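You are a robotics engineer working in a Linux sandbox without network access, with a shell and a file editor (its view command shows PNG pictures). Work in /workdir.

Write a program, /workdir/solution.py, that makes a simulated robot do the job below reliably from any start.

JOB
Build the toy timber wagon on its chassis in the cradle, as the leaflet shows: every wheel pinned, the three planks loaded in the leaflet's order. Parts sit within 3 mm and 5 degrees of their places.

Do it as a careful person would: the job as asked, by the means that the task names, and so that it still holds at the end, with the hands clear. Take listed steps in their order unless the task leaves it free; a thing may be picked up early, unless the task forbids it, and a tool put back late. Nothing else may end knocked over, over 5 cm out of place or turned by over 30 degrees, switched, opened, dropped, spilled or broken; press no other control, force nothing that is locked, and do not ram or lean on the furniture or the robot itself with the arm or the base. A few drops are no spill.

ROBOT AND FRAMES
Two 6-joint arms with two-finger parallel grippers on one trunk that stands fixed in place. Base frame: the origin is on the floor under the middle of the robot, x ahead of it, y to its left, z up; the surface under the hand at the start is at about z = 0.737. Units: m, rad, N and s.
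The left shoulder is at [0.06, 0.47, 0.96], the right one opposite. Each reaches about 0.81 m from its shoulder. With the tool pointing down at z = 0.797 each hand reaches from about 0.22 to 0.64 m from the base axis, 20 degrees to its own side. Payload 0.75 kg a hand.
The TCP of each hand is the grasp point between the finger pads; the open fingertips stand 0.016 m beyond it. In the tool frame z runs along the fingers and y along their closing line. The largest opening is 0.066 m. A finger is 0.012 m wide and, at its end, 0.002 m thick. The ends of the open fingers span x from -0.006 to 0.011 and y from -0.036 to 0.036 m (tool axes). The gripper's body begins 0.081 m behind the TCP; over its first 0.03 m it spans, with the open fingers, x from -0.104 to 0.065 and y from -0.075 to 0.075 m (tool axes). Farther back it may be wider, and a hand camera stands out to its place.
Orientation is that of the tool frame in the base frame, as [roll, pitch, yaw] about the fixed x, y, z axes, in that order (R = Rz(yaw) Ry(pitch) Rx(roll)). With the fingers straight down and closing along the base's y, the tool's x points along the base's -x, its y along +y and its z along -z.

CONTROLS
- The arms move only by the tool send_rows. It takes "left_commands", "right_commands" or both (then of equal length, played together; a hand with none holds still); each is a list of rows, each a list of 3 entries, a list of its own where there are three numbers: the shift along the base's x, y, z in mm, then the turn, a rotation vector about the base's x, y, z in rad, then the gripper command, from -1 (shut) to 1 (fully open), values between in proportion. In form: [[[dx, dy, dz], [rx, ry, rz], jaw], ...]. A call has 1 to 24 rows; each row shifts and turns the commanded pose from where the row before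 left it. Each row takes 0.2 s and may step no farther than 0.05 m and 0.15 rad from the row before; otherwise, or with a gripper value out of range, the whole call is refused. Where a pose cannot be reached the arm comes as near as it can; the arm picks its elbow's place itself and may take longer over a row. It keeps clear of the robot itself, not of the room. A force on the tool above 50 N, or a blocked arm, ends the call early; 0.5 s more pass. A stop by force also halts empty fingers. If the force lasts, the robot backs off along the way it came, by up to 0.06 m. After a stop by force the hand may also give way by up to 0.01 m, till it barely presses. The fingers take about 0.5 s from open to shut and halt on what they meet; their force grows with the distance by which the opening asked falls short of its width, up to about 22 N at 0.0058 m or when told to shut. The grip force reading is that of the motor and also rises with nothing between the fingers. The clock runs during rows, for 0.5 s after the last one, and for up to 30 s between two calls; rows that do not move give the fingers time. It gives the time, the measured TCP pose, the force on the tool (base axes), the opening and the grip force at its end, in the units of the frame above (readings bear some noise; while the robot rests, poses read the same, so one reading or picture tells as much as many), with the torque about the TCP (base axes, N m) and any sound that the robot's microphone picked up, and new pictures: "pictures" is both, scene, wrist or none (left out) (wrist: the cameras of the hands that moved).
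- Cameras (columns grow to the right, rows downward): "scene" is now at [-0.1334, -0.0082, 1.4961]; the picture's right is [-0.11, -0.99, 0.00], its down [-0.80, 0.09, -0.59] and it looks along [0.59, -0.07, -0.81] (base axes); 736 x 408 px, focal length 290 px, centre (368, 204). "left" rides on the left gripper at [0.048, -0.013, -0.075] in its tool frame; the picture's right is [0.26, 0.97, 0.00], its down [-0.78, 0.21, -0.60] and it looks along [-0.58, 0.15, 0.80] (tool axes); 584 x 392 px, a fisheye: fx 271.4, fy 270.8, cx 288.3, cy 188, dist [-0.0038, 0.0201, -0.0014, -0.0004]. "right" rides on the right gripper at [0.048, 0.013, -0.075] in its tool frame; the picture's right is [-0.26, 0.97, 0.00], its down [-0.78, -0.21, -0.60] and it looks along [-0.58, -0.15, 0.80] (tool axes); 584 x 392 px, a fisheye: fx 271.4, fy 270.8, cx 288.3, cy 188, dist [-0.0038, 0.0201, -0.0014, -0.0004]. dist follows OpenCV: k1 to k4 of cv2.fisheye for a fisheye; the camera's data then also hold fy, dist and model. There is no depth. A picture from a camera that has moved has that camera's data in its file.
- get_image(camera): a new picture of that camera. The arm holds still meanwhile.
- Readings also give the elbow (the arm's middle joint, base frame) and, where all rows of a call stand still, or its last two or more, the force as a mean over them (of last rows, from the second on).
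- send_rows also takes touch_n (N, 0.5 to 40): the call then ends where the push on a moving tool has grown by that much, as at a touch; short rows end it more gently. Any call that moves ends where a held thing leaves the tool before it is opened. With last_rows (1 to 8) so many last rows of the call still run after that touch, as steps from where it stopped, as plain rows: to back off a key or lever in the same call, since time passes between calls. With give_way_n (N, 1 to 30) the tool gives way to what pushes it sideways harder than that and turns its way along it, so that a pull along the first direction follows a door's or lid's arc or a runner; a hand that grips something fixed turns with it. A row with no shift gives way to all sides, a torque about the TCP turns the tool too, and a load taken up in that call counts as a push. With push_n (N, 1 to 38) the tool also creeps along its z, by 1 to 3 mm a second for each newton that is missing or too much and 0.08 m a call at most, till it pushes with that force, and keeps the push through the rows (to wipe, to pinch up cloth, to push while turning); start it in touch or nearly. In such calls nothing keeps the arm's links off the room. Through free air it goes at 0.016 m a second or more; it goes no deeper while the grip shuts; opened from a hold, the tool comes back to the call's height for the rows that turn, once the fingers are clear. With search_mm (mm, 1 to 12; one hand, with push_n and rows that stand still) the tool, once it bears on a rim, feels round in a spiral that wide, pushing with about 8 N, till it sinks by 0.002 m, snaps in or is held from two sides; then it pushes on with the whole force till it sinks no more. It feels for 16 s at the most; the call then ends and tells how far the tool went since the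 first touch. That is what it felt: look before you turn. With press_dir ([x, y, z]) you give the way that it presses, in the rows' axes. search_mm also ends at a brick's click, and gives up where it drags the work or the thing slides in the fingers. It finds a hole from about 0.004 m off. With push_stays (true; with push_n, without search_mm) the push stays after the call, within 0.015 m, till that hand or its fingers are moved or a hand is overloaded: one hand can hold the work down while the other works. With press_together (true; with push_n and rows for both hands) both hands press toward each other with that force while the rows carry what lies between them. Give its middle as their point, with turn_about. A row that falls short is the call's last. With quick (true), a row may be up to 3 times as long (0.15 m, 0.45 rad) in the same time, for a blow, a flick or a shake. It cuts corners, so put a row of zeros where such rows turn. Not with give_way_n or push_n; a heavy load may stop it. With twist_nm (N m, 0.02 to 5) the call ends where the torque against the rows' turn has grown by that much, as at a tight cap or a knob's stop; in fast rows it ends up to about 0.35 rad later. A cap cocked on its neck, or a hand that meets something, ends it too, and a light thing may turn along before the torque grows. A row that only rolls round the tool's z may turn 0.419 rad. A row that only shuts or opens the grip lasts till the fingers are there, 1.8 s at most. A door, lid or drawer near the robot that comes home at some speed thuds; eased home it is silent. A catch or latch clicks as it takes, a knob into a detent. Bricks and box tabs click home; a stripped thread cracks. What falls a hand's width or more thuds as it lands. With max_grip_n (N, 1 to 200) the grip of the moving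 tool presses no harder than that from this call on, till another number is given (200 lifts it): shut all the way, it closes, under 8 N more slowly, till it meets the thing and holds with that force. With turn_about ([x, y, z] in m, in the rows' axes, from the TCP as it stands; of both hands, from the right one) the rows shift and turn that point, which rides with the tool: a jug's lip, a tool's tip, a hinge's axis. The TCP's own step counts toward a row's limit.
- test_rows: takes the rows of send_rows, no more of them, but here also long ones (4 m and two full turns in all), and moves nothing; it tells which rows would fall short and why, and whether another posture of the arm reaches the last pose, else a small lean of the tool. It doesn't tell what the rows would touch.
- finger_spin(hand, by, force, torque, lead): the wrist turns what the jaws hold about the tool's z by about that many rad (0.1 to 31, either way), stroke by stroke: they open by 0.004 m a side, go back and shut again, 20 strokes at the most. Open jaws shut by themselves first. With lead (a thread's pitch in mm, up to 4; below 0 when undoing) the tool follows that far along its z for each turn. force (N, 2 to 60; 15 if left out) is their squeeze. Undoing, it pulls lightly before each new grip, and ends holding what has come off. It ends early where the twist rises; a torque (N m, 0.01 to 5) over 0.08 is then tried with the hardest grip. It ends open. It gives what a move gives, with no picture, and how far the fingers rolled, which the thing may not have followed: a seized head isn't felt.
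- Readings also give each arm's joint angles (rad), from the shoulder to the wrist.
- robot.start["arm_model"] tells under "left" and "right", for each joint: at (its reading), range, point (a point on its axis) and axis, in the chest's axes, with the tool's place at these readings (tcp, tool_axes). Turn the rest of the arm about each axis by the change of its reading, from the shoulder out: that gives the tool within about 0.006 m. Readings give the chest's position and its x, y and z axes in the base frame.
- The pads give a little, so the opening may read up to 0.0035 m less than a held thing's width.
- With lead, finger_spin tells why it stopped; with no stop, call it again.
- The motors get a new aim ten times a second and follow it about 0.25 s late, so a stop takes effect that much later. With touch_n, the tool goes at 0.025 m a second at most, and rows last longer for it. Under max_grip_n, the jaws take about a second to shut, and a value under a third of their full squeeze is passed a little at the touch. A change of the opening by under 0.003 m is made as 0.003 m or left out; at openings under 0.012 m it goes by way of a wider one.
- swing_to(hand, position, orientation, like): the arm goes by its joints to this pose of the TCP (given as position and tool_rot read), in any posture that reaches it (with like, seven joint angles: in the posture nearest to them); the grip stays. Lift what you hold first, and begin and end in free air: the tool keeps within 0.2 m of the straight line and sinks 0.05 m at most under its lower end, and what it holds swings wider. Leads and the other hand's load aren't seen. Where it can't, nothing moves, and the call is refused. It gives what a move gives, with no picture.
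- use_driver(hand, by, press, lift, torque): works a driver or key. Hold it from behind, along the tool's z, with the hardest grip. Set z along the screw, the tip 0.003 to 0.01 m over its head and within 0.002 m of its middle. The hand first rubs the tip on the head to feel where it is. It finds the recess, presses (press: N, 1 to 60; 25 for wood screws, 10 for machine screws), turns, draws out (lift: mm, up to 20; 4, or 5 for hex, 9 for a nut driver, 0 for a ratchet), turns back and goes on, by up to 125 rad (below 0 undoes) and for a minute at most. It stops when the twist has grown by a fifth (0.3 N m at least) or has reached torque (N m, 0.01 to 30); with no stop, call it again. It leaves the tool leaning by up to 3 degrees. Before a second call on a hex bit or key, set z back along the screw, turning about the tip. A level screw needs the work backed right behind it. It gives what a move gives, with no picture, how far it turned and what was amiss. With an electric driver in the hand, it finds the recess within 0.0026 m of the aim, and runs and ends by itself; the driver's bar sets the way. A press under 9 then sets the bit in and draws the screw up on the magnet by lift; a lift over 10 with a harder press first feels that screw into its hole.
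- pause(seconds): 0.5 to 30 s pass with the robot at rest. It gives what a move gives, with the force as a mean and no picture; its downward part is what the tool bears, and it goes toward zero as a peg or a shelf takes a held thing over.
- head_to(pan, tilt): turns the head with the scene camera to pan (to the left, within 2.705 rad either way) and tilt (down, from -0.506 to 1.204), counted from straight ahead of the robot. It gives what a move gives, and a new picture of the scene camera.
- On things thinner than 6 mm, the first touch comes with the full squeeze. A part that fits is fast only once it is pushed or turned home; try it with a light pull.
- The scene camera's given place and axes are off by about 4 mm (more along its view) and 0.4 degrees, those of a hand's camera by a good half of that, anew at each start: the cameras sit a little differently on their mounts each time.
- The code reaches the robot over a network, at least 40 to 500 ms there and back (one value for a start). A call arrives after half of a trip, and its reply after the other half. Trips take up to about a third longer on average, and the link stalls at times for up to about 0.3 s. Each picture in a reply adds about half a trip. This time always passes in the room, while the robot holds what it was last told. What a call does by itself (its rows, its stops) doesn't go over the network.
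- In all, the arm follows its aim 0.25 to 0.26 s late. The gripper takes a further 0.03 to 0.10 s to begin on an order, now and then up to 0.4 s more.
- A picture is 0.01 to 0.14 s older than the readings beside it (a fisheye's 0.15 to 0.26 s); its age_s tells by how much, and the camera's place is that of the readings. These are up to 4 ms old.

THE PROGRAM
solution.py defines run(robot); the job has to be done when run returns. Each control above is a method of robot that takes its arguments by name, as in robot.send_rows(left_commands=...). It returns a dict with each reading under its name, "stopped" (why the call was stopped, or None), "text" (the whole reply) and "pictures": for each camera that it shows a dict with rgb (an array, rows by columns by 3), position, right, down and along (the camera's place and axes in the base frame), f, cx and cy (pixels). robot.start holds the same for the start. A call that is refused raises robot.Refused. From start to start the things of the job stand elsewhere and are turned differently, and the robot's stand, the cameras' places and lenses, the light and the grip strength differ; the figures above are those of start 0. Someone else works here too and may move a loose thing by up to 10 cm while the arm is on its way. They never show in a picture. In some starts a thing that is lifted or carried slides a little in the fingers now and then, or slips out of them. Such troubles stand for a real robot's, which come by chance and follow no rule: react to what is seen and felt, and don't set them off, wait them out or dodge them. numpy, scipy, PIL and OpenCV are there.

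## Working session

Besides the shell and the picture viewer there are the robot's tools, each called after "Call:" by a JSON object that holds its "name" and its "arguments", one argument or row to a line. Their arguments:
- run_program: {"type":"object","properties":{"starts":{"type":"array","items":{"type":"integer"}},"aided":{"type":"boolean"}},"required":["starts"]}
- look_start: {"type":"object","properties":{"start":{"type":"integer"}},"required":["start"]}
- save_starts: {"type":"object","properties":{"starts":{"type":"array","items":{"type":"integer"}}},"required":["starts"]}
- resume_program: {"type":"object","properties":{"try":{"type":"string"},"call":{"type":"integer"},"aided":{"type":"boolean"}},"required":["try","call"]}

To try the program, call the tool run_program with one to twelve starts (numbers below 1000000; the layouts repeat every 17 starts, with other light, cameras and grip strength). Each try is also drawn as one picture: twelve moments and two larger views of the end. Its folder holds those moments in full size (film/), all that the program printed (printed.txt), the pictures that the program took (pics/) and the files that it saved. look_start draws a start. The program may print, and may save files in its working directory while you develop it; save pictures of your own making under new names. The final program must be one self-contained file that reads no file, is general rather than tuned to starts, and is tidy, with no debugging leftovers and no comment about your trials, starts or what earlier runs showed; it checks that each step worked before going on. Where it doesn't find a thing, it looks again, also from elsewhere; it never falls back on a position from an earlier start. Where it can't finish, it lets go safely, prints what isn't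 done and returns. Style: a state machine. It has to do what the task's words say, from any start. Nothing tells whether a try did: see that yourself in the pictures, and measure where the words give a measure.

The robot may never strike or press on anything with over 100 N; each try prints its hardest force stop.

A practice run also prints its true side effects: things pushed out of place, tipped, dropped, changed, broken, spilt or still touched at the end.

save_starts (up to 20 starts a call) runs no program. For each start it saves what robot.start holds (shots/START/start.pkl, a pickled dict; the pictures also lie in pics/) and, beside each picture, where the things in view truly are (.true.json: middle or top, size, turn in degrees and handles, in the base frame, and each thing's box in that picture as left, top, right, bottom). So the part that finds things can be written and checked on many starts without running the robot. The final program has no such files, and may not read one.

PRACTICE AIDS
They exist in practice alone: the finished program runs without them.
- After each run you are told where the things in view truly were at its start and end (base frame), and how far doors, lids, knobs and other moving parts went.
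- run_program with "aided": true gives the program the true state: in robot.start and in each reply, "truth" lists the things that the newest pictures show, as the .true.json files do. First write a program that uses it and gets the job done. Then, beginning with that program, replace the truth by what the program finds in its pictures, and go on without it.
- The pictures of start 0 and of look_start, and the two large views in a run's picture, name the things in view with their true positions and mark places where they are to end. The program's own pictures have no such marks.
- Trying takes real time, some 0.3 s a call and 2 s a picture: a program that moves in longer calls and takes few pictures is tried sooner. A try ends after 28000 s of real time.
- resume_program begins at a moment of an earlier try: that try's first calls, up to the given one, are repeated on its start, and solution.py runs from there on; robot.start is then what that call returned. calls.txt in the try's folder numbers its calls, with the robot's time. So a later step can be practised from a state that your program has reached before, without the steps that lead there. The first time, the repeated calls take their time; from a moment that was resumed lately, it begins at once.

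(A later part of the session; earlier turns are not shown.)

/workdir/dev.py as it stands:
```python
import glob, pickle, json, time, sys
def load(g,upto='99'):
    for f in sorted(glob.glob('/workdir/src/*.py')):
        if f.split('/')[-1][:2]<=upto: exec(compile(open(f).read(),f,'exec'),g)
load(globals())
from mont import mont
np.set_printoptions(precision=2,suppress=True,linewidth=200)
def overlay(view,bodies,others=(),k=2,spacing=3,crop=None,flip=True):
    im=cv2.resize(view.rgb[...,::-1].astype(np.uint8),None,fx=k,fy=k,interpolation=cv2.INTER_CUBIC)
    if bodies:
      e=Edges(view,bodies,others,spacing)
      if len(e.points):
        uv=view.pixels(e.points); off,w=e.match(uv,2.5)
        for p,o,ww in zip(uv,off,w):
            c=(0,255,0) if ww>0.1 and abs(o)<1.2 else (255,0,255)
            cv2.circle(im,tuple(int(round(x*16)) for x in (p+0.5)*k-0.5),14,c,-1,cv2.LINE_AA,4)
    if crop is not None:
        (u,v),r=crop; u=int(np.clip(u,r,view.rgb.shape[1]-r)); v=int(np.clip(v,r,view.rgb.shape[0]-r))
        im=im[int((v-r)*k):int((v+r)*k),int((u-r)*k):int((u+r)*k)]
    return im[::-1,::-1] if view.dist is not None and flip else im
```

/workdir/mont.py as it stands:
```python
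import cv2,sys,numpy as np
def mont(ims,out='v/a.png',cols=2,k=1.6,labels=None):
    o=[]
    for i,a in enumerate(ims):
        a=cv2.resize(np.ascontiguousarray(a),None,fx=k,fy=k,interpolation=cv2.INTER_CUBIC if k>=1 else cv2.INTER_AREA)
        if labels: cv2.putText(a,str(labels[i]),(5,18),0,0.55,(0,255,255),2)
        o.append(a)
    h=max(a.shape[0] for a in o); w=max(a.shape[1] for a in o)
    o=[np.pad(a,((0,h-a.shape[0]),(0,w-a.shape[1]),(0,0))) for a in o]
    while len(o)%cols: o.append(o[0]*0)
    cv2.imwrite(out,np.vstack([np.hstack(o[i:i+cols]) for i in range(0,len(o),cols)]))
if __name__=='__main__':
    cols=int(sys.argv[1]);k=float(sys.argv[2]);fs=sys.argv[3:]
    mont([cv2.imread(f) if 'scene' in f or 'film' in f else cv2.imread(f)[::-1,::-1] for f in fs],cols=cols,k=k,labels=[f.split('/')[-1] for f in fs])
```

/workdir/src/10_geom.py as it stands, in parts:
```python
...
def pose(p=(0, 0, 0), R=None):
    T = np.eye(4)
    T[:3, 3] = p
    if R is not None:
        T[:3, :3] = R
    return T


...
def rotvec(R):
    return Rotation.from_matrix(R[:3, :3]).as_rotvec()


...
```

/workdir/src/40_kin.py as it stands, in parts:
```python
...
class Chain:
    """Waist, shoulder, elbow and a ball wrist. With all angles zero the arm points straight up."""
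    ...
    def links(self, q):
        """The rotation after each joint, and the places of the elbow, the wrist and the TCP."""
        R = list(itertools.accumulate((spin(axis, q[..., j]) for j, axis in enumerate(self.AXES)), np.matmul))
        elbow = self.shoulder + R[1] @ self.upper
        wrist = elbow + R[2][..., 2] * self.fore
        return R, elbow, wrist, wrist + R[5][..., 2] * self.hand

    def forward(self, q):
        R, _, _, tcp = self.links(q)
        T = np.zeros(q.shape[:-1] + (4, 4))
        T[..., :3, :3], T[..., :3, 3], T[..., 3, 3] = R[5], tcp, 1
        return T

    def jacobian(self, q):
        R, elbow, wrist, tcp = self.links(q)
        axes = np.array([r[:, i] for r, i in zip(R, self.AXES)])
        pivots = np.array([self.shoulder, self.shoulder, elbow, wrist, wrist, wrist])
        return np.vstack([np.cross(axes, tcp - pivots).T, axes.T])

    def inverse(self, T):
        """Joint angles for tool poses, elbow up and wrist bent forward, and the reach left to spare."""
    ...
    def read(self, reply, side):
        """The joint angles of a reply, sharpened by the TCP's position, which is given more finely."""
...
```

Call:
{"name": "run_program", "arguments": {
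  "starts": [6,4,12,14],
  "aided": true
}}

```text
start 6: the program ran to its end; ended at 239 s after 97 calls; force stops 0; side effects: none; picture: runs/011_start6/film.png
truly, at the start (base frame, m): small wheel middle [0.373, 0.23, 0.781], turned 6.0 degrees; linchpin middle [0.618, -0.09, 0.758], turned 150.0 degrees; small wheel middle [0.413, -0.163, 0.781], turned 6.0 degrees; linchpin middle [0.321, -0.047, 0.758], turned 50.0 degrees; large wheel middle [0.469, 0.24, 0.789], turned 6.0 degrees; linchpin middle [0.41, -0.323, 0.758], turned -62.0 degrees; large wheel middle [0.509, -0.154, 0.789], turned 6.0 degrees; linchpin middle [0.444, -0.09, 0.758], turned -59.0 degrees; wagon bolster middle [0.412, 0.168, 0.762], turned 36.0 degrees; wagon bolster middle [0.383, -0.076, 0.762], turned 6.0 degrees; wagon stake middle [0.412, -0.294, 0.792], turned -84.0 degrees; wagon stake middle [0.455, -0.29, 0.792], turned -84.0 degrees; wagon stake middle [0.498, -0.286, 0.792], turned -84.0 degrees; wagon stake middle [0.541, -0.281, 0.792], turned -84.0 degrees; dark toy plank middle [0.413, 0.316, 0.766], turned -84.0 degrees; pale toy plank middle [0.405, 0.391, 0.766], turned -84.0 degrees
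truly, at the end (base frame, m): small wheel middle [0.373, 0.23, 0.781], turned 6.0 degrees; small wheel middle [0.413, -0.163, 0.781], turned 6.0 degrees; linchpin middle [0.321, -0.047, 0.758], turned 50.0 degrees; large wheel middle [0.469, 0.24, 0.789], turned 6.0 degrees; linchpin middle [0.41, -0.323, 0.758], turned -62.0 degrees; large wheel middle [0.509, -0.154, 0.789], turned 6.0 degrees; wagon bolster middle [0.412, 0.168, 0.762], turned 36.0 degrees; wagon bolster middle [0.383, -0.076, 0.762], turned 6.0 degrees; wagon stake middle [0.412, -0.294, 0.792], turned -84.0 degrees; wagon stake middle [0.455, -0.29, 0.792], turned -84.0 degrees; wagon stake middle [0.498, -0.286, 0.792], turned -84.0 degrees; wagon stake middle [0.541, -0.281, 0.792], turned -84.0 degrees; dark toy plank middle [0.413, 0.316, 0.766], turned -84.0 degrees; pale toy plank middle [0.405, 0.391, 0.766], turned -84.0 degrees; reddish toy plank middle [0.565, 0.312, 0.766], turned 6.0 degrees; plywood panel middle [0.561, -0.834, 0.813], turned -82.0 degrees

start 4: the program ran to its end; ended at 203 s after 97 calls; force stops 0; side effects: none; picture: runs/011_start4/film.png
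truly, at the start (base frame, m): small wheel middle [0.406, 0.127, 0.773], turned -14.0 degrees; linchpin middle [0.26, -0.458, 0.749], turned -171.0 degrees; small wheel middle [0.31, -0.266, 0.773], turned -14.0 degrees; linchpin middle [0.435, -0.361, 0.749], turned 150.0 degrees; large wheel middle [0.502, 0.104, 0.781], turned -14.0 degrees; linchpin middle [0.478, -0.269, 0.749], turned -170.0 degrees; large wheel middle [0.406, -0.29, 0.781], turned -14.0 degrees; linchpin middle [0.261, -0.424, 0.749], turned -130.0 degrees; wagon bolster middle [0.334, -0.002, 0.753], turned -104.0 degrees; wagon bolster middle [0.293, -0.033, 0.753], turned 84.0 degrees; wagon stake middle [0.264, -0.392, 0.784], turned -104.0 degrees; wagon stake middle [0.307, -0.403, 0.784], turned -104.0 degrees; wagon stake middle [0.35, -0.414, 0.784], turned -104.0 degrees; wagon stake middle [0.393, -0.424, 0.784], turned -104.0 degrees; dark toy plank middle [0.474, 0.197, 0.757], turned -104.0 degrees; pale toy plank middle [0.493, 0.272, 0.757], turned -104.0 degrees
truly, at the end (base frame, m): small wheel middle [0.406, 0.127, 0.773], turned -14.0 degrees; linchpin middle [0.26, -0.458, 0.749], turned -171.0 degrees; small wheel middle [0.31, -0.266, 0.773], turned -14.0 degrees; large wheel middle [0.502, 0.104, 0.781], turned -14.0 degrees; large wheel middle [0.406, -0.29, 0.781], turned -14.0 degrees; linchpin middle [0.261, -0.424, 0.749], turned -130.0 degrees; wagon bolster middle [0.334, -0.002, 0.753], turned -104.0 degrees; wagon bolster middle [0.293, -0.033, 0.753], turned 84.0 degrees; wagon stake middle [0.264, -0.392, 0.784], turned -104.0 degrees; wagon stake middle [0.307, -0.403, 0.784], turned -104.0 degrees; wagon stake middle [0.35, -0.414, 0.784], turned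 -104.0 degrees; wagon stake middle [0.393, -0.424, 0.784], turned -104.0 degrees; dark toy plank middle [0.474, 0.197, 0.757], turned -104.0 degrees; pale toy plank middle [0.493, 0.272, 0.757], turned -104.0 degrees; reddish toy plank middle [0.62, 0.141, 0.757], turned -14.0 degrees; wagon chassis middle [0.468, -0.097, 0.792], turned -104.0 degrees

start 12: the program ran to its end; ended at 223 s after 97 calls; force stops 0; side effects: none; picture: runs/011_start12/film.png
truly, at the start (base frame, m): small wheel middle [0.418, 0.246, 0.778], turned -171.0 degrees; linchpin middle [0.365, -0.1, 0.755], turned -5.0 degrees; small wheel middle [0.401, -0.141, 0.778], turned -171.0 degrees; linchpin middle [0.329, -0.193, 0.755], turned 95.0 degrees; large wheel middle [0.512, 0.242, 0.785], turned -3.0 degrees; linchpin middle [0.577, -0.318, 0.755], turned -45.0 degrees; large wheel middle [0.496, -0.145, 0.785], turned -3.0 degrees; linchpin middle [0.481, -0.342, 0.755], turned 56.0 degrees; wagon bolster middle [0.356, 0.138, 0.759], turned -56.0 degrees; wagon bolster middle [0.445, 0.194, 0.759], turned -174.0 degrees; wagon stake middle [0.381, -0.268, 0.788], turned -92.0 degrees; wagon stake middle [0.424, -0.27, 0.788], turned -92.0 degrees; wagon stake middle [0.466, -0.272, 0.788], turned -92.0 degrees; wagon stake middle [0.509, -0.273, 0.788], turned -92.0 degrees; dark toy plank middle [0.469, 0.325, 0.763], turned -92.0 degrees; pale toy plank middle [0.472, 0.398, 0.763], turned -92.0 degrees
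truly, at the end (base frame, m): small wheel middle [0.418, 0.246, 0.778], turned -171.0 degrees; linchpin middle [0.365, -0.1, 0.755], turned -5.0 degrees; small wheel middle [0.401, -0.141, 0.778], turned -171.0 degrees; linchpin middle [0.329, -0.193, 0.755], turned 95.0 degrees; large wheel middle [0.512, 0.242, 0.785], turned -3.0 degrees; linchpin middle [0.577, -0.318, 0.755], turned -45.0 degrees; large wheel middle [0.496, -0.145, 0.785], turned -3.0 degrees; linchpin middle [0.481, -0.342, 0.755], turned 56.0 degrees; wagon bolster middle [0.356, 0.138, 0.759], turned -56.0 degrees; wagon bolster middle [0.445, 0.194, 0.759], turned -174.0 degrees; wagon stake middle [0.381, -0.268, 0.788], turned -92.0 degrees; wagon stake middle [0.424, -0.27, 0.788], turned -92.0 degrees; wagon stake middle [0.466, -0.272, 0.788], turned -92.0 degrees; wagon stake middle [0.509, -0.273, 0.788], turned -92.0 degrees; dark toy plank middle [0.469, 0.325, 0.763], turned -92.0 degrees; pale toy plank middle [0.472, 0.398, 0.763], turned -92.0 degrees

start 14: the program ran to its end; ended at 214 s after 97 calls; force stops 0; side effects: drum sander leaflet was pushed out of place; picture: runs/011_start14/film.png
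truly, at the start (base frame, m): small wheel middle [0.394, 0.161, 0.774], turned -3.0 degrees; linchpin middle [0.471, -0.281, 0.75], turned -19.0 degrees; small wheel middle [0.371, -0.238, 0.774], turned -3.0 degrees; linchpin middle [0.544, -0.183, 0.75], turned 6.0 degrees; large wheel middle [0.492, 0.156, 0.782], turned -169.0 degrees; linchpin middle [0.479, -0.412, 0.75], turned -10.0 degrees; large wheel middle [0.469, -0.244, 0.782], turned -169.0 degrees; wagon bolster middle [0.435, -0.167, 0.755], turned -11.0 degrees; wagon bolster middle [0.322, -0.044, 0.755], turned -150.0 degrees; wagon stake middle [0.349, -0.369, 0.785], turned -93.0 degrees; wagon stake middle [0.393, -0.372, 0.785], turned -93.0 degrees; wagon stake middle [0.437, -0.374, 0.785], turned -93.0 degrees; wagon stake middle [0.481, -0.377, 0.785], turned -93.0 degrees; dark toy plank middle [0.448, 0.241, 0.759], turned -93.0 degrees; pale toy plank middle [0.452, 0.317, 0.759], turned -93.0 degrees; reddish toy plank middle [0.6, 0.213, 0.759], turned -3.0 degrees
truly, at the end (base frame, m): small wheel middle [0.394, 0.161, 0.774], turned -3.0 degrees; small wheel middle [0.371, -0.238, 0.774], turned -3.0 degrees; large wheel middle [0.492, 0.156, 0.782], turned -169.0 degrees; linchpin middle [0.479, -0.412, 0.75], turned -10.0 degrees; large wheel middle [0.469, -0.244, 0.782], turned -169.0 degrees; linchpin middle [0.517, -0.422, 0.75], turned 116.0 degrees; wagon bolster middle [0.435, -0.167, 0.755], turned -11.0 degrees; wagon bolster middle [0.322, -0.044, 0.755], turned -150.0 degrees; wagon stake middle [0.349, -0.369, 0.785], turned -93.0 degrees; wagon stake middle [0.393, -0.372, 0.785], turned -93.0 degrees; wagon stake middle [0.437, -0.374, 0.785], turned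 -93.0 degrees; wagon stake middle [0.481, -0.377, 0.785], turned -93.0 degrees; dark toy plank middle [0.448, 0.241, 0.759], turned -93.0 degrees; pale toy plank middle [0.452, 0.317, 0.759], turned -93.0 degrees; reddish toy plank middle [0.6, 0.213, 0.759], turned -3.0 degrees; ash egg cup middle [0.46, 0.808, 0.754], turned -93.0 degrees
```

```bash
cd /workdir && for n in 6 4 12 14; do cp runs/011_start$n/log.pkl data/fr$n.pkl; done; cat > t16.py <<'E'
from dev import *
np.set_printoptions(precision=2)
R_=[]
for n in (6,4,12,14):
    L,r0=pickle.load(open(f'data/fr{n}.pkl','rb')); C={h:Chain(r0['arm_model'][h],r0['chest position']) for h in ('left','right')}
    W=np.array([(l['q']-l['q0'])*1000 for l in L if l['tag']=='wait']); print(n,'wait rms',np.sqrt((W**2).mean(0)),np.median(abs(W),0))
    for l in L:
        if l['tag']!='move': continue
        c=C[l['side']]; q=l['q']; R,e,w,t=c.links(q); ax=np.array([r[:,i] for r,i in zip(R,c.AXES)]); pv=np.array([c.shoulder,c.shoulder,e,w,w,w])
        l['Fe']=np.array([np.cross(ax,p-pv)[:,2]*(np.arange(6)<k) for p,k in ((e,2),(w,3),(t,6),(w+R[5][:,0]*100,6),(c.shoulder+R[1][:,0]*100,2))]).T/1000
        l['Fe'][:,3]=np.cross(ax,R[5][:,0])[:,2]/10
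        l.update(st=n,way=np.sign(l['c']-l['c0']),y=(l['c']-l['q'])*1000,J=c.jacobian(q)); l['ok']=(abs(l['q']-l['q0'])>0.006)&(abs(l['y'])<80).all(); R_.append(l)
g=lambda k:np.array([l[k] for l in R_]); res=np.zeros((len(R_),6))
for j in range(6):
    y,w,F,ok=g('y')[:,j],g('way')[:,j],g('Fe')[:,j],g('ok')[:,j]
    A=np.c_[F,w]; x=np.linalg.lstsq(A[ok],y[ok],rcond=1e-6)[0]; G=F@x[:5]; A2=np.c_[A,w*abs(G)]; x2=np.linalg.lstsq(A2[ok],y[ok],rcond=1e-6)[0]
    print(j,ok.sum(),'rms %.2f'%(A@x-y)[ok].std(),x2,'rms %.2f'%(A2@x2-y)[ok].std(),'G',G.min().round(),G.max().round())
    for n in (6,4,12,14):
        for h in ('left','right'):
            m=(g('st')==n)&(g('side')==h); B=np.c_[F@x2[:5],A2[:,5:]@x2[5:]]; k=np.linalg.lstsq(B[m&ok],y[m&ok],rcond=1e-6)[0]; res[m,j]=(y-B@k)[m]; print('  ',k,'%.1f'%res[m&ok,j].std(),end='')
    print()
ok=g('ok').all(1)
for n,s in ((3,0),(8,0),(3,2),(8,1)):
    m=ok&(g('n')==n)&(g('still')==s); print(n,s,m.sum(),'trail',(res*g('way'))[m].mean(0),'sd',(res*g('way'))[m].std(0),'tcp',np.einsum('nij,nj->ni',g('J')[m,:3],res[m]/1000).std(0))
print(np.corrcoef(res[ok].T))
E
python3 t16.py
```

```text
6 wait rms [0.36 0.98 1.18 1.   0.68 1.34] [0.12 0.16 0.37 0.37 0.36 0.28]
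4 wait rms [0.42 1.22 1.72 1.71 1.91 1.75] [0.12 0.18 0.39 0.4  0.37 0.29]
12 wait rms [0.89 1.47 2.06 1.67 1.65 0.95] [0.12 0.47 0.37 0.19 0.43 0.19]
14 wait rms [0.3  0.84 1.25 0.76 0.87 0.87] [0.15 0.23 0.26 0.16 0.21 0.18]
0 392 rms 2.59 [0.   0.   0.   0.   0.   4.87 0.  ] rms 2.59 G 0.0 0.0
   [0.  1.1] 2.5   [0.   1.07] 2.2   [0.   1.06] 2.6   [0.   0.85] 2.3   [0.   0.92] 2.2   [0.   1.12] 2.0   [0.   1.06] 3.1   [0.   0.82] 2.3
1 420 rms 4.77 [27.06  9.52 11.66 21.51 52.59  2.79  0.55] rms 4.34 G -23.0 -11.0
   [1.09 1.  ] 4.0   [0.89 0.97] 3.8   [1.11 1.  ] 4.1   [0.84 0.98] 4.7   [1.09 0.96] 2.8   [0.97 1.06] 3.2   [1.08 1.01] 4.3   [0.93 1.02] 3.7
2 388 rms 8.42 [  0.     5.79  27.51 -45.25   0.     6.65   0.01] rms 8.42 G -17.0 -8.0
   [0.75 1.08] 6.9   [1.43 1.  ] 7.5   [0.59 1.13] 7.2   [1.48 0.99] 8.8   [0.64 0.91] 4.0   [1.3  0.68] 7.2   [0.65 1.09] 6.0   [1.32 0.91] 7.6
3 405 rms 6.72 [ 0.   -0.   24.38 11.66  0.    2.02  0.06] rms 6.71 G -4.0 4.0
   [1.26 0.9 ] 5.8   [0.52 1.15] 7.2   [1.13 1.14] 6.2   [-0.15  1.04] 8.8   [1.94 1.07] 5.5   [0.93 0.93] 7.4   [1.31 0.77] 4.9   [1.02 0.8 ] 6.2
4 401 rms 6.16 [ 0.    0.   14.27 28.53 -0.    1.56 -0.12] rms 6.16 G -3.0 4.0
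   [1.27 1.07] 4.9   [0.88 0.97] 5.2   [1.29 1.4 ] 5.9   [1.08 0.56] 6.9   [0.86 1.28] 4.5   [0.77 1.38] 5.6   [1.04 0.69] 5.6   [0.82 0.66] 5.5
5 400 rms 8.29 [  0.     0.    -0.   -12.74   0.     3.05  -2.92] rms 8.26 G -1.0 1.0
   [1.22 1.15] 6.7   [-1.8   0.95] 8.8   [4.44 1.03] 6.9   [-4.78  0.82] 10.9   [5.49 1.25] 5.3   [1.04 0.29] 9.2   [3.77 1.36] 6.4   [-1.23  1.23] 7.7
3 0 86 trail [-0.95  0.66  0.34 -0.22  0.34  2.47] sd [3.21 4.22 8.04 6.88 7.22 8.08] tcp [1.32 1.27 1.51]
8 0 80 trail [ 0.98  0.38 -0.84  1.15  0.61 -1.38] sd [2.95 3.65 6.18 6.01 5.76 7.77] tcp [1.08 1.09 1.34]
3 2 81 trail [-1.26 -0.64  1.52 -0.93 -0.56  3.09] sd [2.83 3.8  7.51 7.24 5.46 8.03] tcp [1.48 1.24 1.54]
8 1 82 trail [ 0.86 -0.4  -0.67  0.55  0.55 -1.53] sd [3.29 3.36 6.61 7.31 5.39 8.29] tcp [1.11 1.08 1.48]
[[ 1.   -0.04  0.05 -0.25  0.16  0.47]
 [-0.04  1.   -0.75 -0.13  0.54  0.15]
 [ 0.05 -0.75  1.    0.08 -0.69 -0.18]
 [-0.25 -0.13  0.08  1.   -0.19 -0.77]
 [ 0.16  0.54 -0.69 -0.19  1.    0.37]
 [ 0.47  0.15 -0.18 -0.77  0.37  1.  ]]
```

```bash
cd /workdir && cat > t17.py <<'E'
exec(open('t16.py').read().split("g=lambda")[0].replace("print(n,'wait","(n,'wait"))
g=lambda k:np.array([l[k] for l in R_]); y,w,F,ok,J,Q=map(g,('y','way','Fe','ok','J','q')); c=C['left']
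Rt=c.forward(Q)[:,:3,:3]; M=np.zeros((len(y),6,6)); M[:,:3,:3]=np.eye(3)*1000; M[:,3:,3:]=Rt; M=np.linalg.solve(J,M)
arm=np.array([(6,4,12,14).index(l['st'])*2+(l['side']=='right') for l in R_])
def un(x): return x[:30].reshape(6,5),x[30:42].reshape(6,2),x[42:90].reshape(8,6),x[90:].reshape(8,2,6)
def res(x):
    a,b,o,k=un(x); G=(F*a).sum(-1)
    return (y-G*(1+k[arm,0])-w*(b[:,0]+b[:,1]*abs(G))*(1+k[arm,1])-np.einsum('nij,nj->ni',M,o[arm]))*ok
r=least_squares(lambda x:np.r_[res(x).ravel()/2,x[:30]/50,x[30:42]/np.tile((10,.5),6),x[90:]/0.1],np.r_[np.ones(30)*10,np.zeros(156)],loss='soft_l1',f_scale=2)
a,b,o,k=un(r.x); print(np.c_[a,b]); print(o); print(k.reshape(8,12)); e=res(r.x); ok=ok.all(1)
for n,s in ((3,0),(8,0),(3,2),(8,1)):
    m=ok&(g('n')==n)&(g('still')==s); print(n,s,m.sum(),'trail',(e*w)[m].mean(0),'sd',(e*w)[m].std(0),'tcp',np.einsum('nij,nj->ni',J[m],e[m]/1000).std(0)*(1,1,1,1e3,1e3,1e3))
print(np.corrcoef(e[ok].T))
E
python3 t17.py
```

```text
[[  0.     0.     0.     0.     0.     4.89  -0.  ]
 [-25.65  51.88  11.8    7.25 -10.08   0.26   0.53]
 [  0.    16.97   7.98  -2.08  -0.     5.01   0.3 ]
 [ -0.     0.    45.9  -13.1   -0.     2.04  -0.07]
 [  0.     0.    44.97 -16.98   0.     0.98   0.1 ]
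 [  0.     0.     0.   -12.07  -0.     3.25  -0.77]]
[[ 0.3  -0.7  -0.21 -1.47  0.66 -0.28]
 [ 1.36 -0.97 -0.42 -0.11  2.41 -0.18]
 [-0.22 -1.6  -0.27 -0.7   1.68 -0.09]
 [ 2.66 -0.83 -0.97 -0.35  1.81 -0.06]
 [ 0.01 -1.12 -0.22  0.07  0.38 -1.2 ]
 [ 2.   -0.41 -1.3  -1.48  2.22  0.84]
 [ 0.11 -0.95 -0.14 -0.54  0.56 -2.76]
 [ 1.7  -0.71 -0.55 -0.48  0.97  1.06]]
[[-0.   -0.07  0.   -0.06  0.05 -0.    0.06  0.02  0.01 -0.03  0.02  0.01]
 [ 0.   -0.03 -0.05  0.02 -0.72 -0.02  0.07 -0.04  0.03  0.02 -0.02 -0.  ]
 [ 0.   -0.12  0.04 -0.07  0.16 -0.02  0.02  0.01  0.16 -0.01  0.   -0.02]
 [ 0.    0.17 -1.1   0.02 -0.47 -0.   -0.09 -0.02  0.04  0.04 -0.01 -0.04]
 [-0.   -0.12  0.12  0.02  0.03  0.01 -0.08 -0.02 -0.09  0.08  0.04 -0.02]
 [-0.    0.17 -0.7   0.03 -0.48 -0.    0.07  0.04 -0.19 -0.05  0.04 -0.12]
 [-0.   -0.11  0.03 -0.09  0.11  0.01  0.02  0.    0.05 -0.05 -0.02  0.05]
 [-0.    0.05 -0.4   0.1  -0.62  0.01 -0.13  0.01 -0.11 -0.02 -0.05  0.13]]
3 0 86 trail [-0.39  0.59 -0.69  0.43  0.76  0.14] sd [2.76 3.72 6.89 5.26 4.92 6.28] tcp [0.98 1.29 1.18 2.72 3.15 3.15]
8 0 80 trail [ 0.55  0.34 -0.71  0.71 -0.19 -0.85] sd [2.71 3.31 6.05 4.05 3.83 5.5 ] tcp [0.96 1.08 1.23 2.51 3.51 2.99]
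3 2 81 trail [-0.69 -0.8   0.53 -0.5  -0.1   1.01] sd [2.46 3.65 6.67 4.68 4.23 5.36] tcp [1.13 1.16 1.37 2.85 3.65 2.7 ]
8 1 82 trail [ 0.35 -0.3  -0.4   0.23  0.03 -1.16] sd [2.27 3.07 5.86 5.33 3.63 5.86] tcp [0.97 1.08 1.48 2.85 3.69 2.68]
[[ 1.   -0.02  0.04 -0.25  0.12  0.54]
 [-0.02  1.   -0.74  0.01  0.56 -0.03]
 [ 0.04 -0.74  1.   -0.12 -0.69  0.08]
 [-0.25  0.01 -0.12  1.   -0.01 -0.69]
 [ 0.12  0.56 -0.69 -0.01  1.    0.05]
 [ 0.54 -0.03  0.08 -0.69  0.05  1.  ]]
```

```bash
cd /workdir && cat >> t17.py <<'E'
G=(F*a).sum(-1); e=y-G-w*(b[:,0]+b[:,1]*abs(G)); E=np.einsum('nij,nj->ni',J,e/1000)*(1,1,1,1e3,1e3,1e3)
np.set_printoptions(precision=1,formatter={'float':lambda v:'%5.1f'%v})
for i in range(55): print(i//5,E[arm==0][i],E[arm==1][i],E[arm==3][i][:3],E[arm==5][i][:3])
E
python3 t17.py | tail -55
```

```text
0 [  0.1  -0.2  -1.2  -2.7   2.0   2.6] [  0.7  -0.8  -0.8  -0.6   2.2  -2.8] [  0.7  -1.1  -0.9] [  0.3  -0.1  -1.1]
0 [ -0.2  -0.0  -2.9   2.8   6.7  -3.7] [ -0.0  -0.4  -2.1  -0.6   4.8   2.0] [  0.7   0.3  -1.1] [  0.4   0.9  -1.3]
0 [  1.0   0.7  -0.3   0.7   0.3   2.7] [ -0.0   1.6  -0.6  -0.3   3.9  -1.4] [  0.3   0.7  -1.7] [ -0.8  -0.4  -1.1]
0 [ -0.1  -0.2  -1.3  -3.8   2.4  -2.6] [ -0.1   0.3  -0.6   1.7   5.2   0.9] [ -0.6  -0.0  -0.7] [ -0.3   0.7  -0.1]
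0 [  1.2   0.7   0.5   1.5   4.6   5.3] [  0.1   0.1  -1.7  -1.8   7.4   0.7] [ -0.3  -0.2  -1.4] [  0.2  -0.9  -0.8]
1 [  0.8  -0.3  -1.5   2.3   4.8  -5.3] [  0.3  -2.1  -1.0   1.7  -2.1  -6.0] [  1.2   0.4  -0.4] [  0.1   0.1  -0.6]
1 [  0.7   0.8  -0.8   4.6   1.8   5.3] [  0.4  -0.6  -0.3   2.1  -0.3  -4.3] [  0.8  -1.4  -1.7] [  0.6  -0.6  -1.7]
1 [  0.6  -1.3  -1.0   0.2  -2.2  -2.7] [  0.5  -0.4   0.1  -2.1  -2.7  -0.3] [  0.1  -0.1  -0.8] [  0.9  -0.9  -0.2]
1 [  0.3  -0.8   0.7   1.8   1.0   1.8] [ -0.4   0.5  -1.1   1.8   0.5  -1.1] [ -1.3  -0.7  -1.8] [  0.3   0.2  -1.5]
1 [  1.4  -0.3  -0.4   2.4  -1.6  -1.1] [ -0.0  -0.5  -1.0  -3.4   1.2  -0.2] [  1.1  -0.2  -0.5] [  0.3   0.9  -1.7]
2 [  1.4  -1.7  -1.5   1.1   0.7  -0.2] [  0.6   0.6  -1.1  -2.6   0.6  -3.1] [  0.6  -0.4  -1.2] [  0.0   0.4  -0.5]
2 [  0.9  -1.7  -1.9  -2.3  -1.1   3.4] [ -0.4   1.1  -1.5   0.9   0.1   0.9] [ -0.6   1.1  -1.1] [ -0.8   0.0  -1.6]
2 [  0.2  -0.8  -0.1  -3.5  -2.2  -1.0] [  1.9  -0.2  -1.2   3.7  -2.5  -3.1] [ -0.3  -0.0  -2.0] [ -1.2  -0.0  -2.1]
2 [ -0.1  -0.6  -0.9  -5.3   2.5  -4.1] [  0.7  -0.8  -2.1   5.1   1.2  -1.7] [ -0.8   0.5  -1.2] [ -0.6  -0.1  -0.8]
2 [  2.0  -1.9  -0.4  -2.1  -2.5  -7.5] [  0.8   0.1  -2.2   3.4   1.9  -1.2] [  0.9  -0.6  -1.1] [ -0.7   0.2  -1.4]
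3 [  0.3  -0.9  -0.9   0.2   2.7   3.9] [ -0.0  -0.3  -1.8  -0.6   3.1   1.3] [  0.2  -0.0  -2.4] [  0.8  -0.4  -0.8]
3 [  0.5  -0.4  -2.1   5.8  -0.7  -1.1] [  0.7  -2.7  -1.4  -2.6   1.2   1.2] [ -1.6   0.5  -2.7] [  0.8  -1.5  -1.0]
3 [  1.4   0.3   0.7   2.7  -3.5   2.9] [  0.3  -1.0  -2.3  -3.0   3.1   1.5] [  0.2  -1.3  -1.9] [  1.0   0.2  -1.6]
3 [  0.3  -0.3  -2.4   4.6   2.3  -3.3] [  0.4  -1.1  -2.7  -4.4   3.5   2.3] [ -1.6   0.7  -3.8] [ -0.0  -0.4  -2.8]
3 [  1.4   0.8   1.0   2.0  -3.3   1.7] [  2.5  -0.4   0.4  -4.5  -5.5   3.6] [  1.1  -0.6  -2.7] [  1.1  -0.9  -0.7]
4 [ -0.7  -0.5  -1.1  -2.6  -1.9  -0.1] [  0.7   0.6  -0.4  -1.0   0.6   0.2] [  1.3  -1.2  -0.6] [  0.5  -0.5  -1.3]
4 [  0.8  -0.3   0.3  -0.7  -0.2  -1.4] [ -0.1  -0.1  -0.4  -2.4   8.6   0.9] [  0.3  -1.6  -0.9] [  0.2  -0.7  -1.1]
4 [ -0.9  -1.4  -1.6  -3.4   0.5  -3.0] [  0.8  -0.3  -1.2  -1.6   1.8   1.3] [  1.2  -1.9  -1.5] [  0.9  -1.0  -1.4]
4 [ -0.8  -2.1  -2.3   1.7   3.2   2.4] [  1.7  -1.9  -1.1  -4.8   4.6   1.2] [ -0.9  -0.4  -2.6] [  0.8  -0.8  -1.4]
4 [ -0.2  -1.5  -1.6  -1.1   2.1  -2.8] [  1.8  -0.1  -1.5  -4.9   1.9   3.6] [  0.6  -0.6  -2.2] [  0.5  -0.7  -1.6]
5 [ -0.7  -2.3  -9.6   1.8  13.6  -1.9] [  0.7  -1.4  -3.9   2.2   8.2  -3.1] [  0.8  -0.7  -0.2] [ -0.9  -1.6  -4.5]
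5 [  0.6  -1.1  -2.2   2.1   0.1   2.6] [  0.7  -2.2  -1.0  -0.7   4.5   0.1] [  1.8  -0.5  -2.1] [  1.7  -0.6   0.7]
5 [ -0.2  -1.4  -1.4  -0.6   1.0  -2.5] [ -2.2  -2.1  -4.5  -2.4  13.2  -4.7] [ -0.3  -1.1  -3.4] [ -0.4  -0.9  -1.7]
5 [  1.0  -1.8   0.6  -0.0  -2.9   3.1] [  2.8   0.6   3.4   5.2 -11.6  -1.2] [  1.2  -1.0  -1.3] [  1.7  -0.5   0.0]
5 [  1.3  -1.5  -2.6  -2.9   6.3  -0.5] [ -2.3  -0.8  -8.6  -3.6  20.1  -7.3] [  0.7  -0.6  -2.8] [  0.1  -0.7  -0.7]
6 [ -1.5  -1.6  -5.5  -1.6  12.1  -4.6] [ -0.0  -0.7  -3.1   8.6   9.9   1.6] [  1.8   0.2  -1.9] [  1.0   0.3  -0.5]
6 [ -0.4  -2.8  -1.1  -5.2   3.8  -0.9] [  2.3  -1.3  -0.1   5.6  -4.7  -2.0] [  1.2   1.0  -1.7] [  1.6   0.5  -0.6]
6 [  0.4  -2.7  -2.4  -3.2   5.9  -2.0] [  0.5  -0.9  -3.1   5.9  10.5  -1.1] [  1.5  -0.4  -0.6] [  0.5  -0.2  -0.1]
6 [ -0.2  -2.9  -0.1  -1.1   0.8  -5.0] [  1.7  -0.8   0.8   5.7   0.0  -1.9] [  1.4   0.5   0.6] [  2.0  -0.5   0.9]
6 [  0.3  -2.7  -2.2  -5.3   1.3  -4.9] [  1.9  -1.5   1.0   5.1  -2.6  -0.4] [  1.7   0.3  -0.2] [  1.3  -1.0   0.5]
7 [ -0.7  -1.1  -2.6  -2.4   3.0   2.9] [  1.4  -1.3   0.7   1.0   6.3   3.0] [  0.9  -1.5  -6.7] [ -0.8  -1.4  -4.1]
7 [  0.1  -2.5  -2.1   4.9   5.4  -2.1] [  2.1  -0.3  -1.1   2.7   7.0   1.1] [  2.8  -1.7  -1.1] [  1.4  -0.8  -0.2]
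7 [ -0.2  -2.1  -2.7  -6.3   2.8   3.1] [  2.0  -1.5  -2.0   5.3   6.9  -1.9] [  1.5  -0.3  -0.2] [  0.7  -1.0  -0.4]
7 [ -0.5  -1.9  -1.4   3.7   7.0  -1.8] [  1.6   0.3   0.3   6.3   5.9  -1.9] [ -0.3  -2.2   0.3] [  2.0  -1.4   0.3]
7 [ -0.4  -1.8  -3.1  -6.7   5.4   4.0] [  1.8  -1.6  -1.6   2.7   5.8   1.6] [  1.0  -0.7  -0.9] [  1.0  -1.1  -1.6]
8 [ -1.1  -3.4  -2.3  -3.5   2.7   3.6] [  0.4  -0.8   0.4   0.5   1.4  -0.1] [  2.0  -1.8   2.7] [  1.2  -0.4  -0.3]
8 [ -1.4  -2.2  -1.0  -0.4  -0.8  -1.2] [  0.7   0.2  -3.1  -2.9   5.4   4.6] [  0.5   1.1  -6.1] [  1.5   0.5  -0.6]
8 [ -1.3  -1.6  -6.7   0.5  14.2  -0.5] [  1.5  -0.1  -0.4   1.0   4.0  -2.0] [  2.0  -0.8   0.8] [  2.2   0.1   0.9]
8 [  0.9  -1.9  -2.5  -3.0   3.4   1.4] [  1.7   0.5  -0.8  -2.6   5.4   2.4] [  1.7   1.1  -1.7] [  0.3   0.4  -1.9]
8 [ -1.1  -3.9  -0.9  -1.5   5.2   3.3] [  1.2  -0.2   0.3   4.6   3.5   0.3] [  1.9  -1.8   0.5] [  1.0  -0.9  -0.1]
9 [ -0.4  -3.6   0.2  -3.7  -0.3   1.2] [  1.5  -1.5   0.4   4.0   3.3   0.5] [  2.4  -1.9   0.6] [  1.2  -1.3  -0.1]
9 [ -0.1  -1.8   0.2   2.0   2.8   0.6] [  2.4  -0.1  -0.1   5.3   1.4   0.9] [  1.2  -2.0  -1.5] [  1.0  -0.5   0.2]
9 [  0.8  -3.8   0.1  -0.3  -1.3  -4.1] [  3.1  -0.6   1.7   2.5  -0.0   0.6] [  1.8  -1.1   0.5] [  1.2  -1.1   0.1]
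9 [  1.9  -1.3  -0.5  -3.5  -0.2   4.0] [  0.7  -0.8  -0.2   4.9   3.8   0.7] [  2.7  -1.7  -1.3] [  0.8  -1.5   0.5]
9 [  2.5  -2.9  -1.9  -1.9   0.1  -2.9] [  3.1  -0.8   0.8  -0.2   0.5   5.9] [  2.5  -1.5   0.2] [  1.2  -1.7  -0.1]
10 [  1.0  -2.9  -0.8   1.6   3.3  -2.1] [  2.2  -0.9  -1.6  -0.9   3.6  -1.6] [  3.4  -1.0   0.8] [  2.0  -1.4   0.6]
10 [ -0.2  -3.1  -0.8  -2.7   2.6   2.4] [  1.2  -0.6  -2.0   2.3   3.8   5.6] [  1.7  -1.5  -0.5] [  0.9  -0.3   0.0]
10 [  1.1  -3.3  -1.2   1.7   2.8   2.9] [  2.6  -1.1  -0.1   3.6   3.3  -4.3] [  1.9  -0.7  -1.6] [  1.7  -0.9  -0.3]
10 [  1.6  -2.6  -1.2  -2.8  -1.3  -0.1] [  2.3   0.6   0.9   7.0   5.4   2.5] [  1.7  -0.1   0.6] [  1.1  -0.4   0.1]
10 [ -0.3  -3.5  -0.8  -2.6   3.2  -0.8] [  2.0  -0.8  -0.2   1.4   0.8  -2.0] [  2.1  -0.7  -0.5] [  1.5  -1.7   0.0]
```

```bash
cd /workdir && sed -i '$ d' t17.py && cat > t18.py <<'E'
import io,contextlib
with contextlib.redirect_stdout(io.StringIO()): exec(open('t17.py').read())
np.set_printoptions(precision=2,formatter=None)
L,r0=pickle.load(open('data/fr6.pkl','rb'))
for hi,h in enumerate(('left','right')):
    c=C[h]; Em=np.median([E[arm==2*i+hi] for i in range(4)],0); print(h,'between-start sd',np.median(np.std([E[arm==2*i+hi] for i in range(4)],0,ddof=1),0),'common sd',Em.std(0))
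    S=[];idx=[]
    for l in L:
        if l['side']!=h: continue
        Ts=c.forward(np.linspace(l['c0'],l['c'],l['n']+1)); S+=[np.r_[y[:3,3]-x[:3,3],1000*rotvec(y[:3,:3]@x[:3,:3].T)] for x,y in zip(Ts,Ts[1:])]
        if l['tag']=='move': idx.append(len(S)-1)
    S=np.array(S)
    for qn in (0.1,0.2,0.25,0.5,1,2,10):
        D=np.cumsum(S-np.round(S/qn)*qn,0)[idx]; print(qn,np.array([np.corrcoef(np.diff(D[:,k]),np.diff(Em[:,k]))[0,1] for k in range(6)]),D[-1])
    print(Em.reshape(11,5,6).mean(1)[:,:3].T)
E
python3 t18.py
```

```text
left between-start sd [0.65 0.69 0.87 2.18 2.39 2.17] common sd [0.52 1.18 0.87 2.13 2.14 1.74]
0.1 [ 0.15  0.12  0.35 -0.13 -0.13  0.05] [ 0.18 -2.76 -0.81  0.29 -1.08  1.08]
0.2 [ 0.02 -0.04 -0.32  0.45  0.04 -0.24] [-1.52  0.84  3.49  2.49 -2.28  3.78]
0.25 [ 0.17 -0.12  0.24 -0.13  0.01 -0.08] [-2.42  0.69  2.44  2.84 -5.08  1.23]
0.5 [ 0.18  0.15 -0.3   0.01 -0.04 -0.1 ] [ 5.58  4.44  8.19 -2.41 -0.58  4.48]
1 [-0.06 -0.26  0.35  0.04 -0.06  0.07] [  7.08 -10.56 -11.31  -2.91   4.92  12.98]
2 [-0.11 -0.05  0.02  0.23  0.13 -0.08] [-12.92 -20.56 -11.31 -25.91  39.92  -6.02]
10 [-0.25  0.12 -0.21  0.13  0.15  0.12] [ 361.08 -176.56  -67.31 -293.91  435.92   25.98]
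[[ 0.03  0.53  0.32  0.23 -0.28  0.06 -0.04 -0.24 -0.33  0.6   0.45]
 [-0.02 -0.27 -0.54 -0.24 -0.77 -1.33 -2.29 -1.39 -2.84 -3.17 -2.92]
 [-0.75 -0.86 -1.03 -1.16 -1.79 -1.97 -1.92 -2.3  -2.03 -0.88 -1.41]]
right between-start sd [0.63 0.68 0.69 2.02 2.33 2.06] common sd [0.78 0.6  0.99 2.25 3.23 2.03]
0.1 [ 0.03  0.09  0.2  -0.1   0.18 -0.06] [ 1.22 -0.86  0.79  0.1   1.05 -0.94]
0.2 [-0.02  0.09  0.02  0.12 -0.04  0.02] [ 1.52 -1.56 -1.31 -3.    3.05  0.16]
0.25 [ 0.14 -0.25  0.03  0.08  0.08  0.08] [-0.48 -2.36 -2.26  4.75  0.65  3.26]
0.5 [ 0.05  0.35  0.12 -0.06 -0.24  0.04] [ 2.02 -9.36  3.49  3.    3.15  0.76]
1 [ 0.13 -0.08  0.11  0.24  0.03  0.13] [-1.48 22.64  3.49 13.   11.65  7.76]
2 [-0.1  -0.02  0.03  0.22 -0.18 -0.09] [-32.48 -12.36   3.49 -26.    -3.35   4.76]
10 [-0.09 -0.22  0.17 -0.1  -0.11 -0.07] [ 417.52  163.64 -124.51 -462.     50.65 -103.24]
[[ 0.17  0.32 -0.    0.51  0.57  0.36  1.3   1.4   1.18  1.56  1.69]
 [-0.02 -0.24  0.16 -0.59 -0.65 -0.95 -0.36 -1.28 -0.23 -1.16 -0.65]
 [-1.06 -0.96 -1.47 -2.01 -1.24 -1.89 -0.23 -1.13 -0.67  0.19 -0.01]]
```

```bash
cd /workdir && cat > t19.py <<'E'
from dev import *
np.set_printoptions(precision=2)
R_=[]
for n in (6,4,12,14):
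    L,r0=pickle.load(open(f'data/fr{n}.pkl','rb')); C={h:Chain(r0['arm_model'][h],r0['chest position']) for h in ('left','right')}; D={h:np.zeros(3) for h in C}; cnt={h:0 for h in C}
    for l in L:
        c=C[l['side']]; S=np.diff(c.forward(np.linspace(l['c0'],l['c'],l['n']+1))[:,:3,3],axis=0); D[l['side']]+=(S.round(1)-S).sum(0)
        if l['tag']!='move': continue
        cmd=c.inverse(pose(D[l['side']])@c.forward(l['c']))[0]
        q=l['q']; R,e,w,t=c.links(q); ax=np.array([r[:,i] for r,i in zip(R,c.AXES)]); pv=np.array([c.shoulder,c.shoulder,e,w,w,w])
        l['Fe']=np.array([np.cross(ax,p-pv)[:,2]*(np.arange(6)<k) for p,k in ((e,2),(w,3),(t,6))]).T/1000
        l.update(st=n,way=np.sign(l['c']-l['c0']),y=(cmd-q)*1000,J=c.jacobian(q),i=cnt[l['side']]); cnt[l['side']]+=1; l['ok']=(abs(l['q']-l['q0'])>0.006)&(abs(l['y'])<80).all()&~(n==14 and l['i']//5==8); R_.append(l)
g=lambda k:np.array([l[k] for l in R_]); y,w,F,ok,J,Q=map(g,('y','way','Fe','ok','J','q')); ok=ok.astype(bool)|(abs(g('q')-g('q0'))>0.006); e=np.zeros_like(y); GG=e.copy()
for j in range(6):
    def res(x): G=F[:,j]@x[:3]; return y[:,j]-G-w[:,j]*(x[3]+x[4]*abs(G))
    x=least_squares(lambda x:np.r_[res(x)*ok[:,j],x/(30,30,30,10,.3)],[20,20,20,3,.1],loss='soft_l1',f_scale=2).x; e[:,j]=res(x); GG[:,j]=F[:,j]@x[:3]; print(j,x,'mad sd %.2f'%(1.48*np.median(abs(e[ok[:,j],j]))),'sd %.2f'%e[ok[:,j],j].std())
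o=ok.all(1)
for n,s in ((3,0),(8,0),(3,2),(8,1)):
    m=o&(g('n')==n)&(g('still')==s); print(n,s,m.sum(),'trail',(e*w)[m].mean(0),'sd',(e*w)[m].std(0),'tcp',np.einsum('nij,nj->ni',J[m],e[m]/1000).std(0)*(1,1,1,1e3,1e3,1e3))
print(np.corrcoef(e[o].T))
for p in range(11):
    m=g('i')//5==p; print(p,Q[m].mean(0)[1:5],'G',GG[m].mean(0)[1:3].round(),'sh',[(e[m&(w[:,1]==s),1].mean().round(1).item(),e[m&(w[:,1]==s),1].std().round(1).item()) for s in(1,-1)],'el',[(e[m&(w[:,2]==s),2].mean().round(1).item(),e[m&(w[:,2]==s),2].std().round(1).item()) for s in(1,-1)])
E
python3 t19.py
```

```text
0 [0.   0.   0.   4.85 0.  ] mad sd 2.03 sd 1.98
1 [15.33 21.48 13.66  2.78  0.52] mad sd 2.76 sd 3.38
2 [ 0.   23.87 13.37  5.39  0.16] mad sd 4.81 sd 5.60
3 [ 0.    0.   39.38  1.88 -0.05] mad sd 3.35 sd 5.55
4 [ 0.    0.   24.42  0.99  0.26] mad sd 3.93 sd 4.26
5 [-0.   -0.   -0.    2.92 -0.  ] mad sd 4.65 sd 6.44
3 0 86 trail [-0.18  0.6  -1.16  0.26  0.34  0.91] sd [2.1  3.7  6.49 5.82 5.32 6.55] tcp [0.73 1.02 1.14 2.74 3.42 3.32]
8 0 80 trail [ 0.44  0.18 -0.35  0.95  0.05 -1.52] sd [1.67 2.97 4.85 4.96 3.93 5.9 ] tcp [0.73 0.64 1.06 2.69 3.4  3.14]
3 2 81 trail [-0.69 -0.73 -0.11 -0.58 -0.51  1.62] sd [1.94 3.35 5.95 6.02 4.04 5.97] tcp [0.91 0.94 1.3  2.85 3.77 2.44]
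8 1 82 trail [ 0.42 -0.57  0.08  0.34  0.09 -1.68] sd [1.87 2.85 4.65 6.17 3.63 6.41] tcp [0.82 0.67 1.39 2.97 3.57 3.11]
[[ 1.    0.02  0.02 -0.47  0.07  0.46]
 [ 0.02  1.   -0.75 -0.    0.59  0.07]
 [ 0.02 -0.75  1.   -0.04 -0.73 -0.04]
 [-0.47 -0.   -0.04  1.   -0.09 -0.82]
 [ 0.07  0.59 -0.73 -0.09  1.    0.12]
 [ 0.46  0.07 -0.04 -0.82  0.12  1.  ]]
0 [0.06 2.08 0.   1.02] G [-13.  -9.] sh [(-0.1, 2.1), (-0.2, 2.0)] el [(0.9, 2.8), (1.1, 2.6)]
1 [ 0.56  1.42 -0.    1.65] G [-19.  -9.] sh [(-0.6, 3.1), (-1.4, 1.9)] el [(0.7, 4.2), (0.3, 2.3)]
2 [0.34 1.83 0.   0.95] G [-17. -10.] sh [(-0.4, 2.2), (0.2, 2.3)] el [(0.9, 3.7), (0.6, 3.2)]
3 [0.73 1.14 0.   1.44] G [-22. -10.] sh [(0.3, 2.2), (0.1, 4.1)] el [(-2.0, 3.4), (0.3, 7.1)]
4 [ 0.43  1.71 -0.    0.33] G [-20. -11.] sh [(-0.5, 2.3), (-0.1, 1.9)] el [(2.6, 4.4), (-0.1, 3.7)]
5 [ 0.94  0.71 -0.    1.43] G [-25. -11.] sh [(1.9, 5.0), (3.0, 5.6)] el [(-7.3, 8.9), (0.8, 8.8)]
6 [ 1.    0.73 -0.    1.19] G [-25. -12.] sh [(1.6, 4.4), (-1.1, 3.4)] el [(1.4, 5.9), (-1.0, 6.9)]
7 [ 0.88  0.96 -0.    0.55] G [-26. -13.] sh [(0.5, 4.8), (0.1, 3.1)] el [(0.3, 8.1), (-1.0, 5.2)]
8 [0.98 0.88 0.   0.44] G [-26. -13.] sh [(-0.6, 3.5), (1.1, 4.1)] el [(-1.0, 6.9), (1.0, 5.8)]
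9 [ 0.63  1.55 -0.    0.47] G [-22. -11.] sh [(-1.6, 1.8), (0.2, 3.1)] el [(0.0, 4.4), (-1.0, 2.7)]
10 [0.25 1.92 0.   1.51] G [-14.  -8.] sh [(1.2, 1.7), (0.5, 1.8)] el [(-0.5, 2.9), (-1.4, 2.8)]/workdir/t19.py:12: DeprecationWarning: Bitwise inversion '~' on bool is deprecated and will be removed in Python 3.16. This returns the bitwise inversion of the underlying int object and is usually not what you expect from negating a bool. Use the 'not' operator for boolean negation or ~int(x) if you really want the bitwise inversion of the underlying int.
  l.update(st=n,way=np.sign(l['c']-l['c0']),y=(cmd-q)*1000,J=c.jacobian(q),i=cnt[l['side']]); cnt[l['side']]+=1; l['ok']=(abs(l['q']-l['q0'])>0.006)&(abs(l['y'])<80).all()&~(n==14 and l['i']//5==8); R_.append(l)
```

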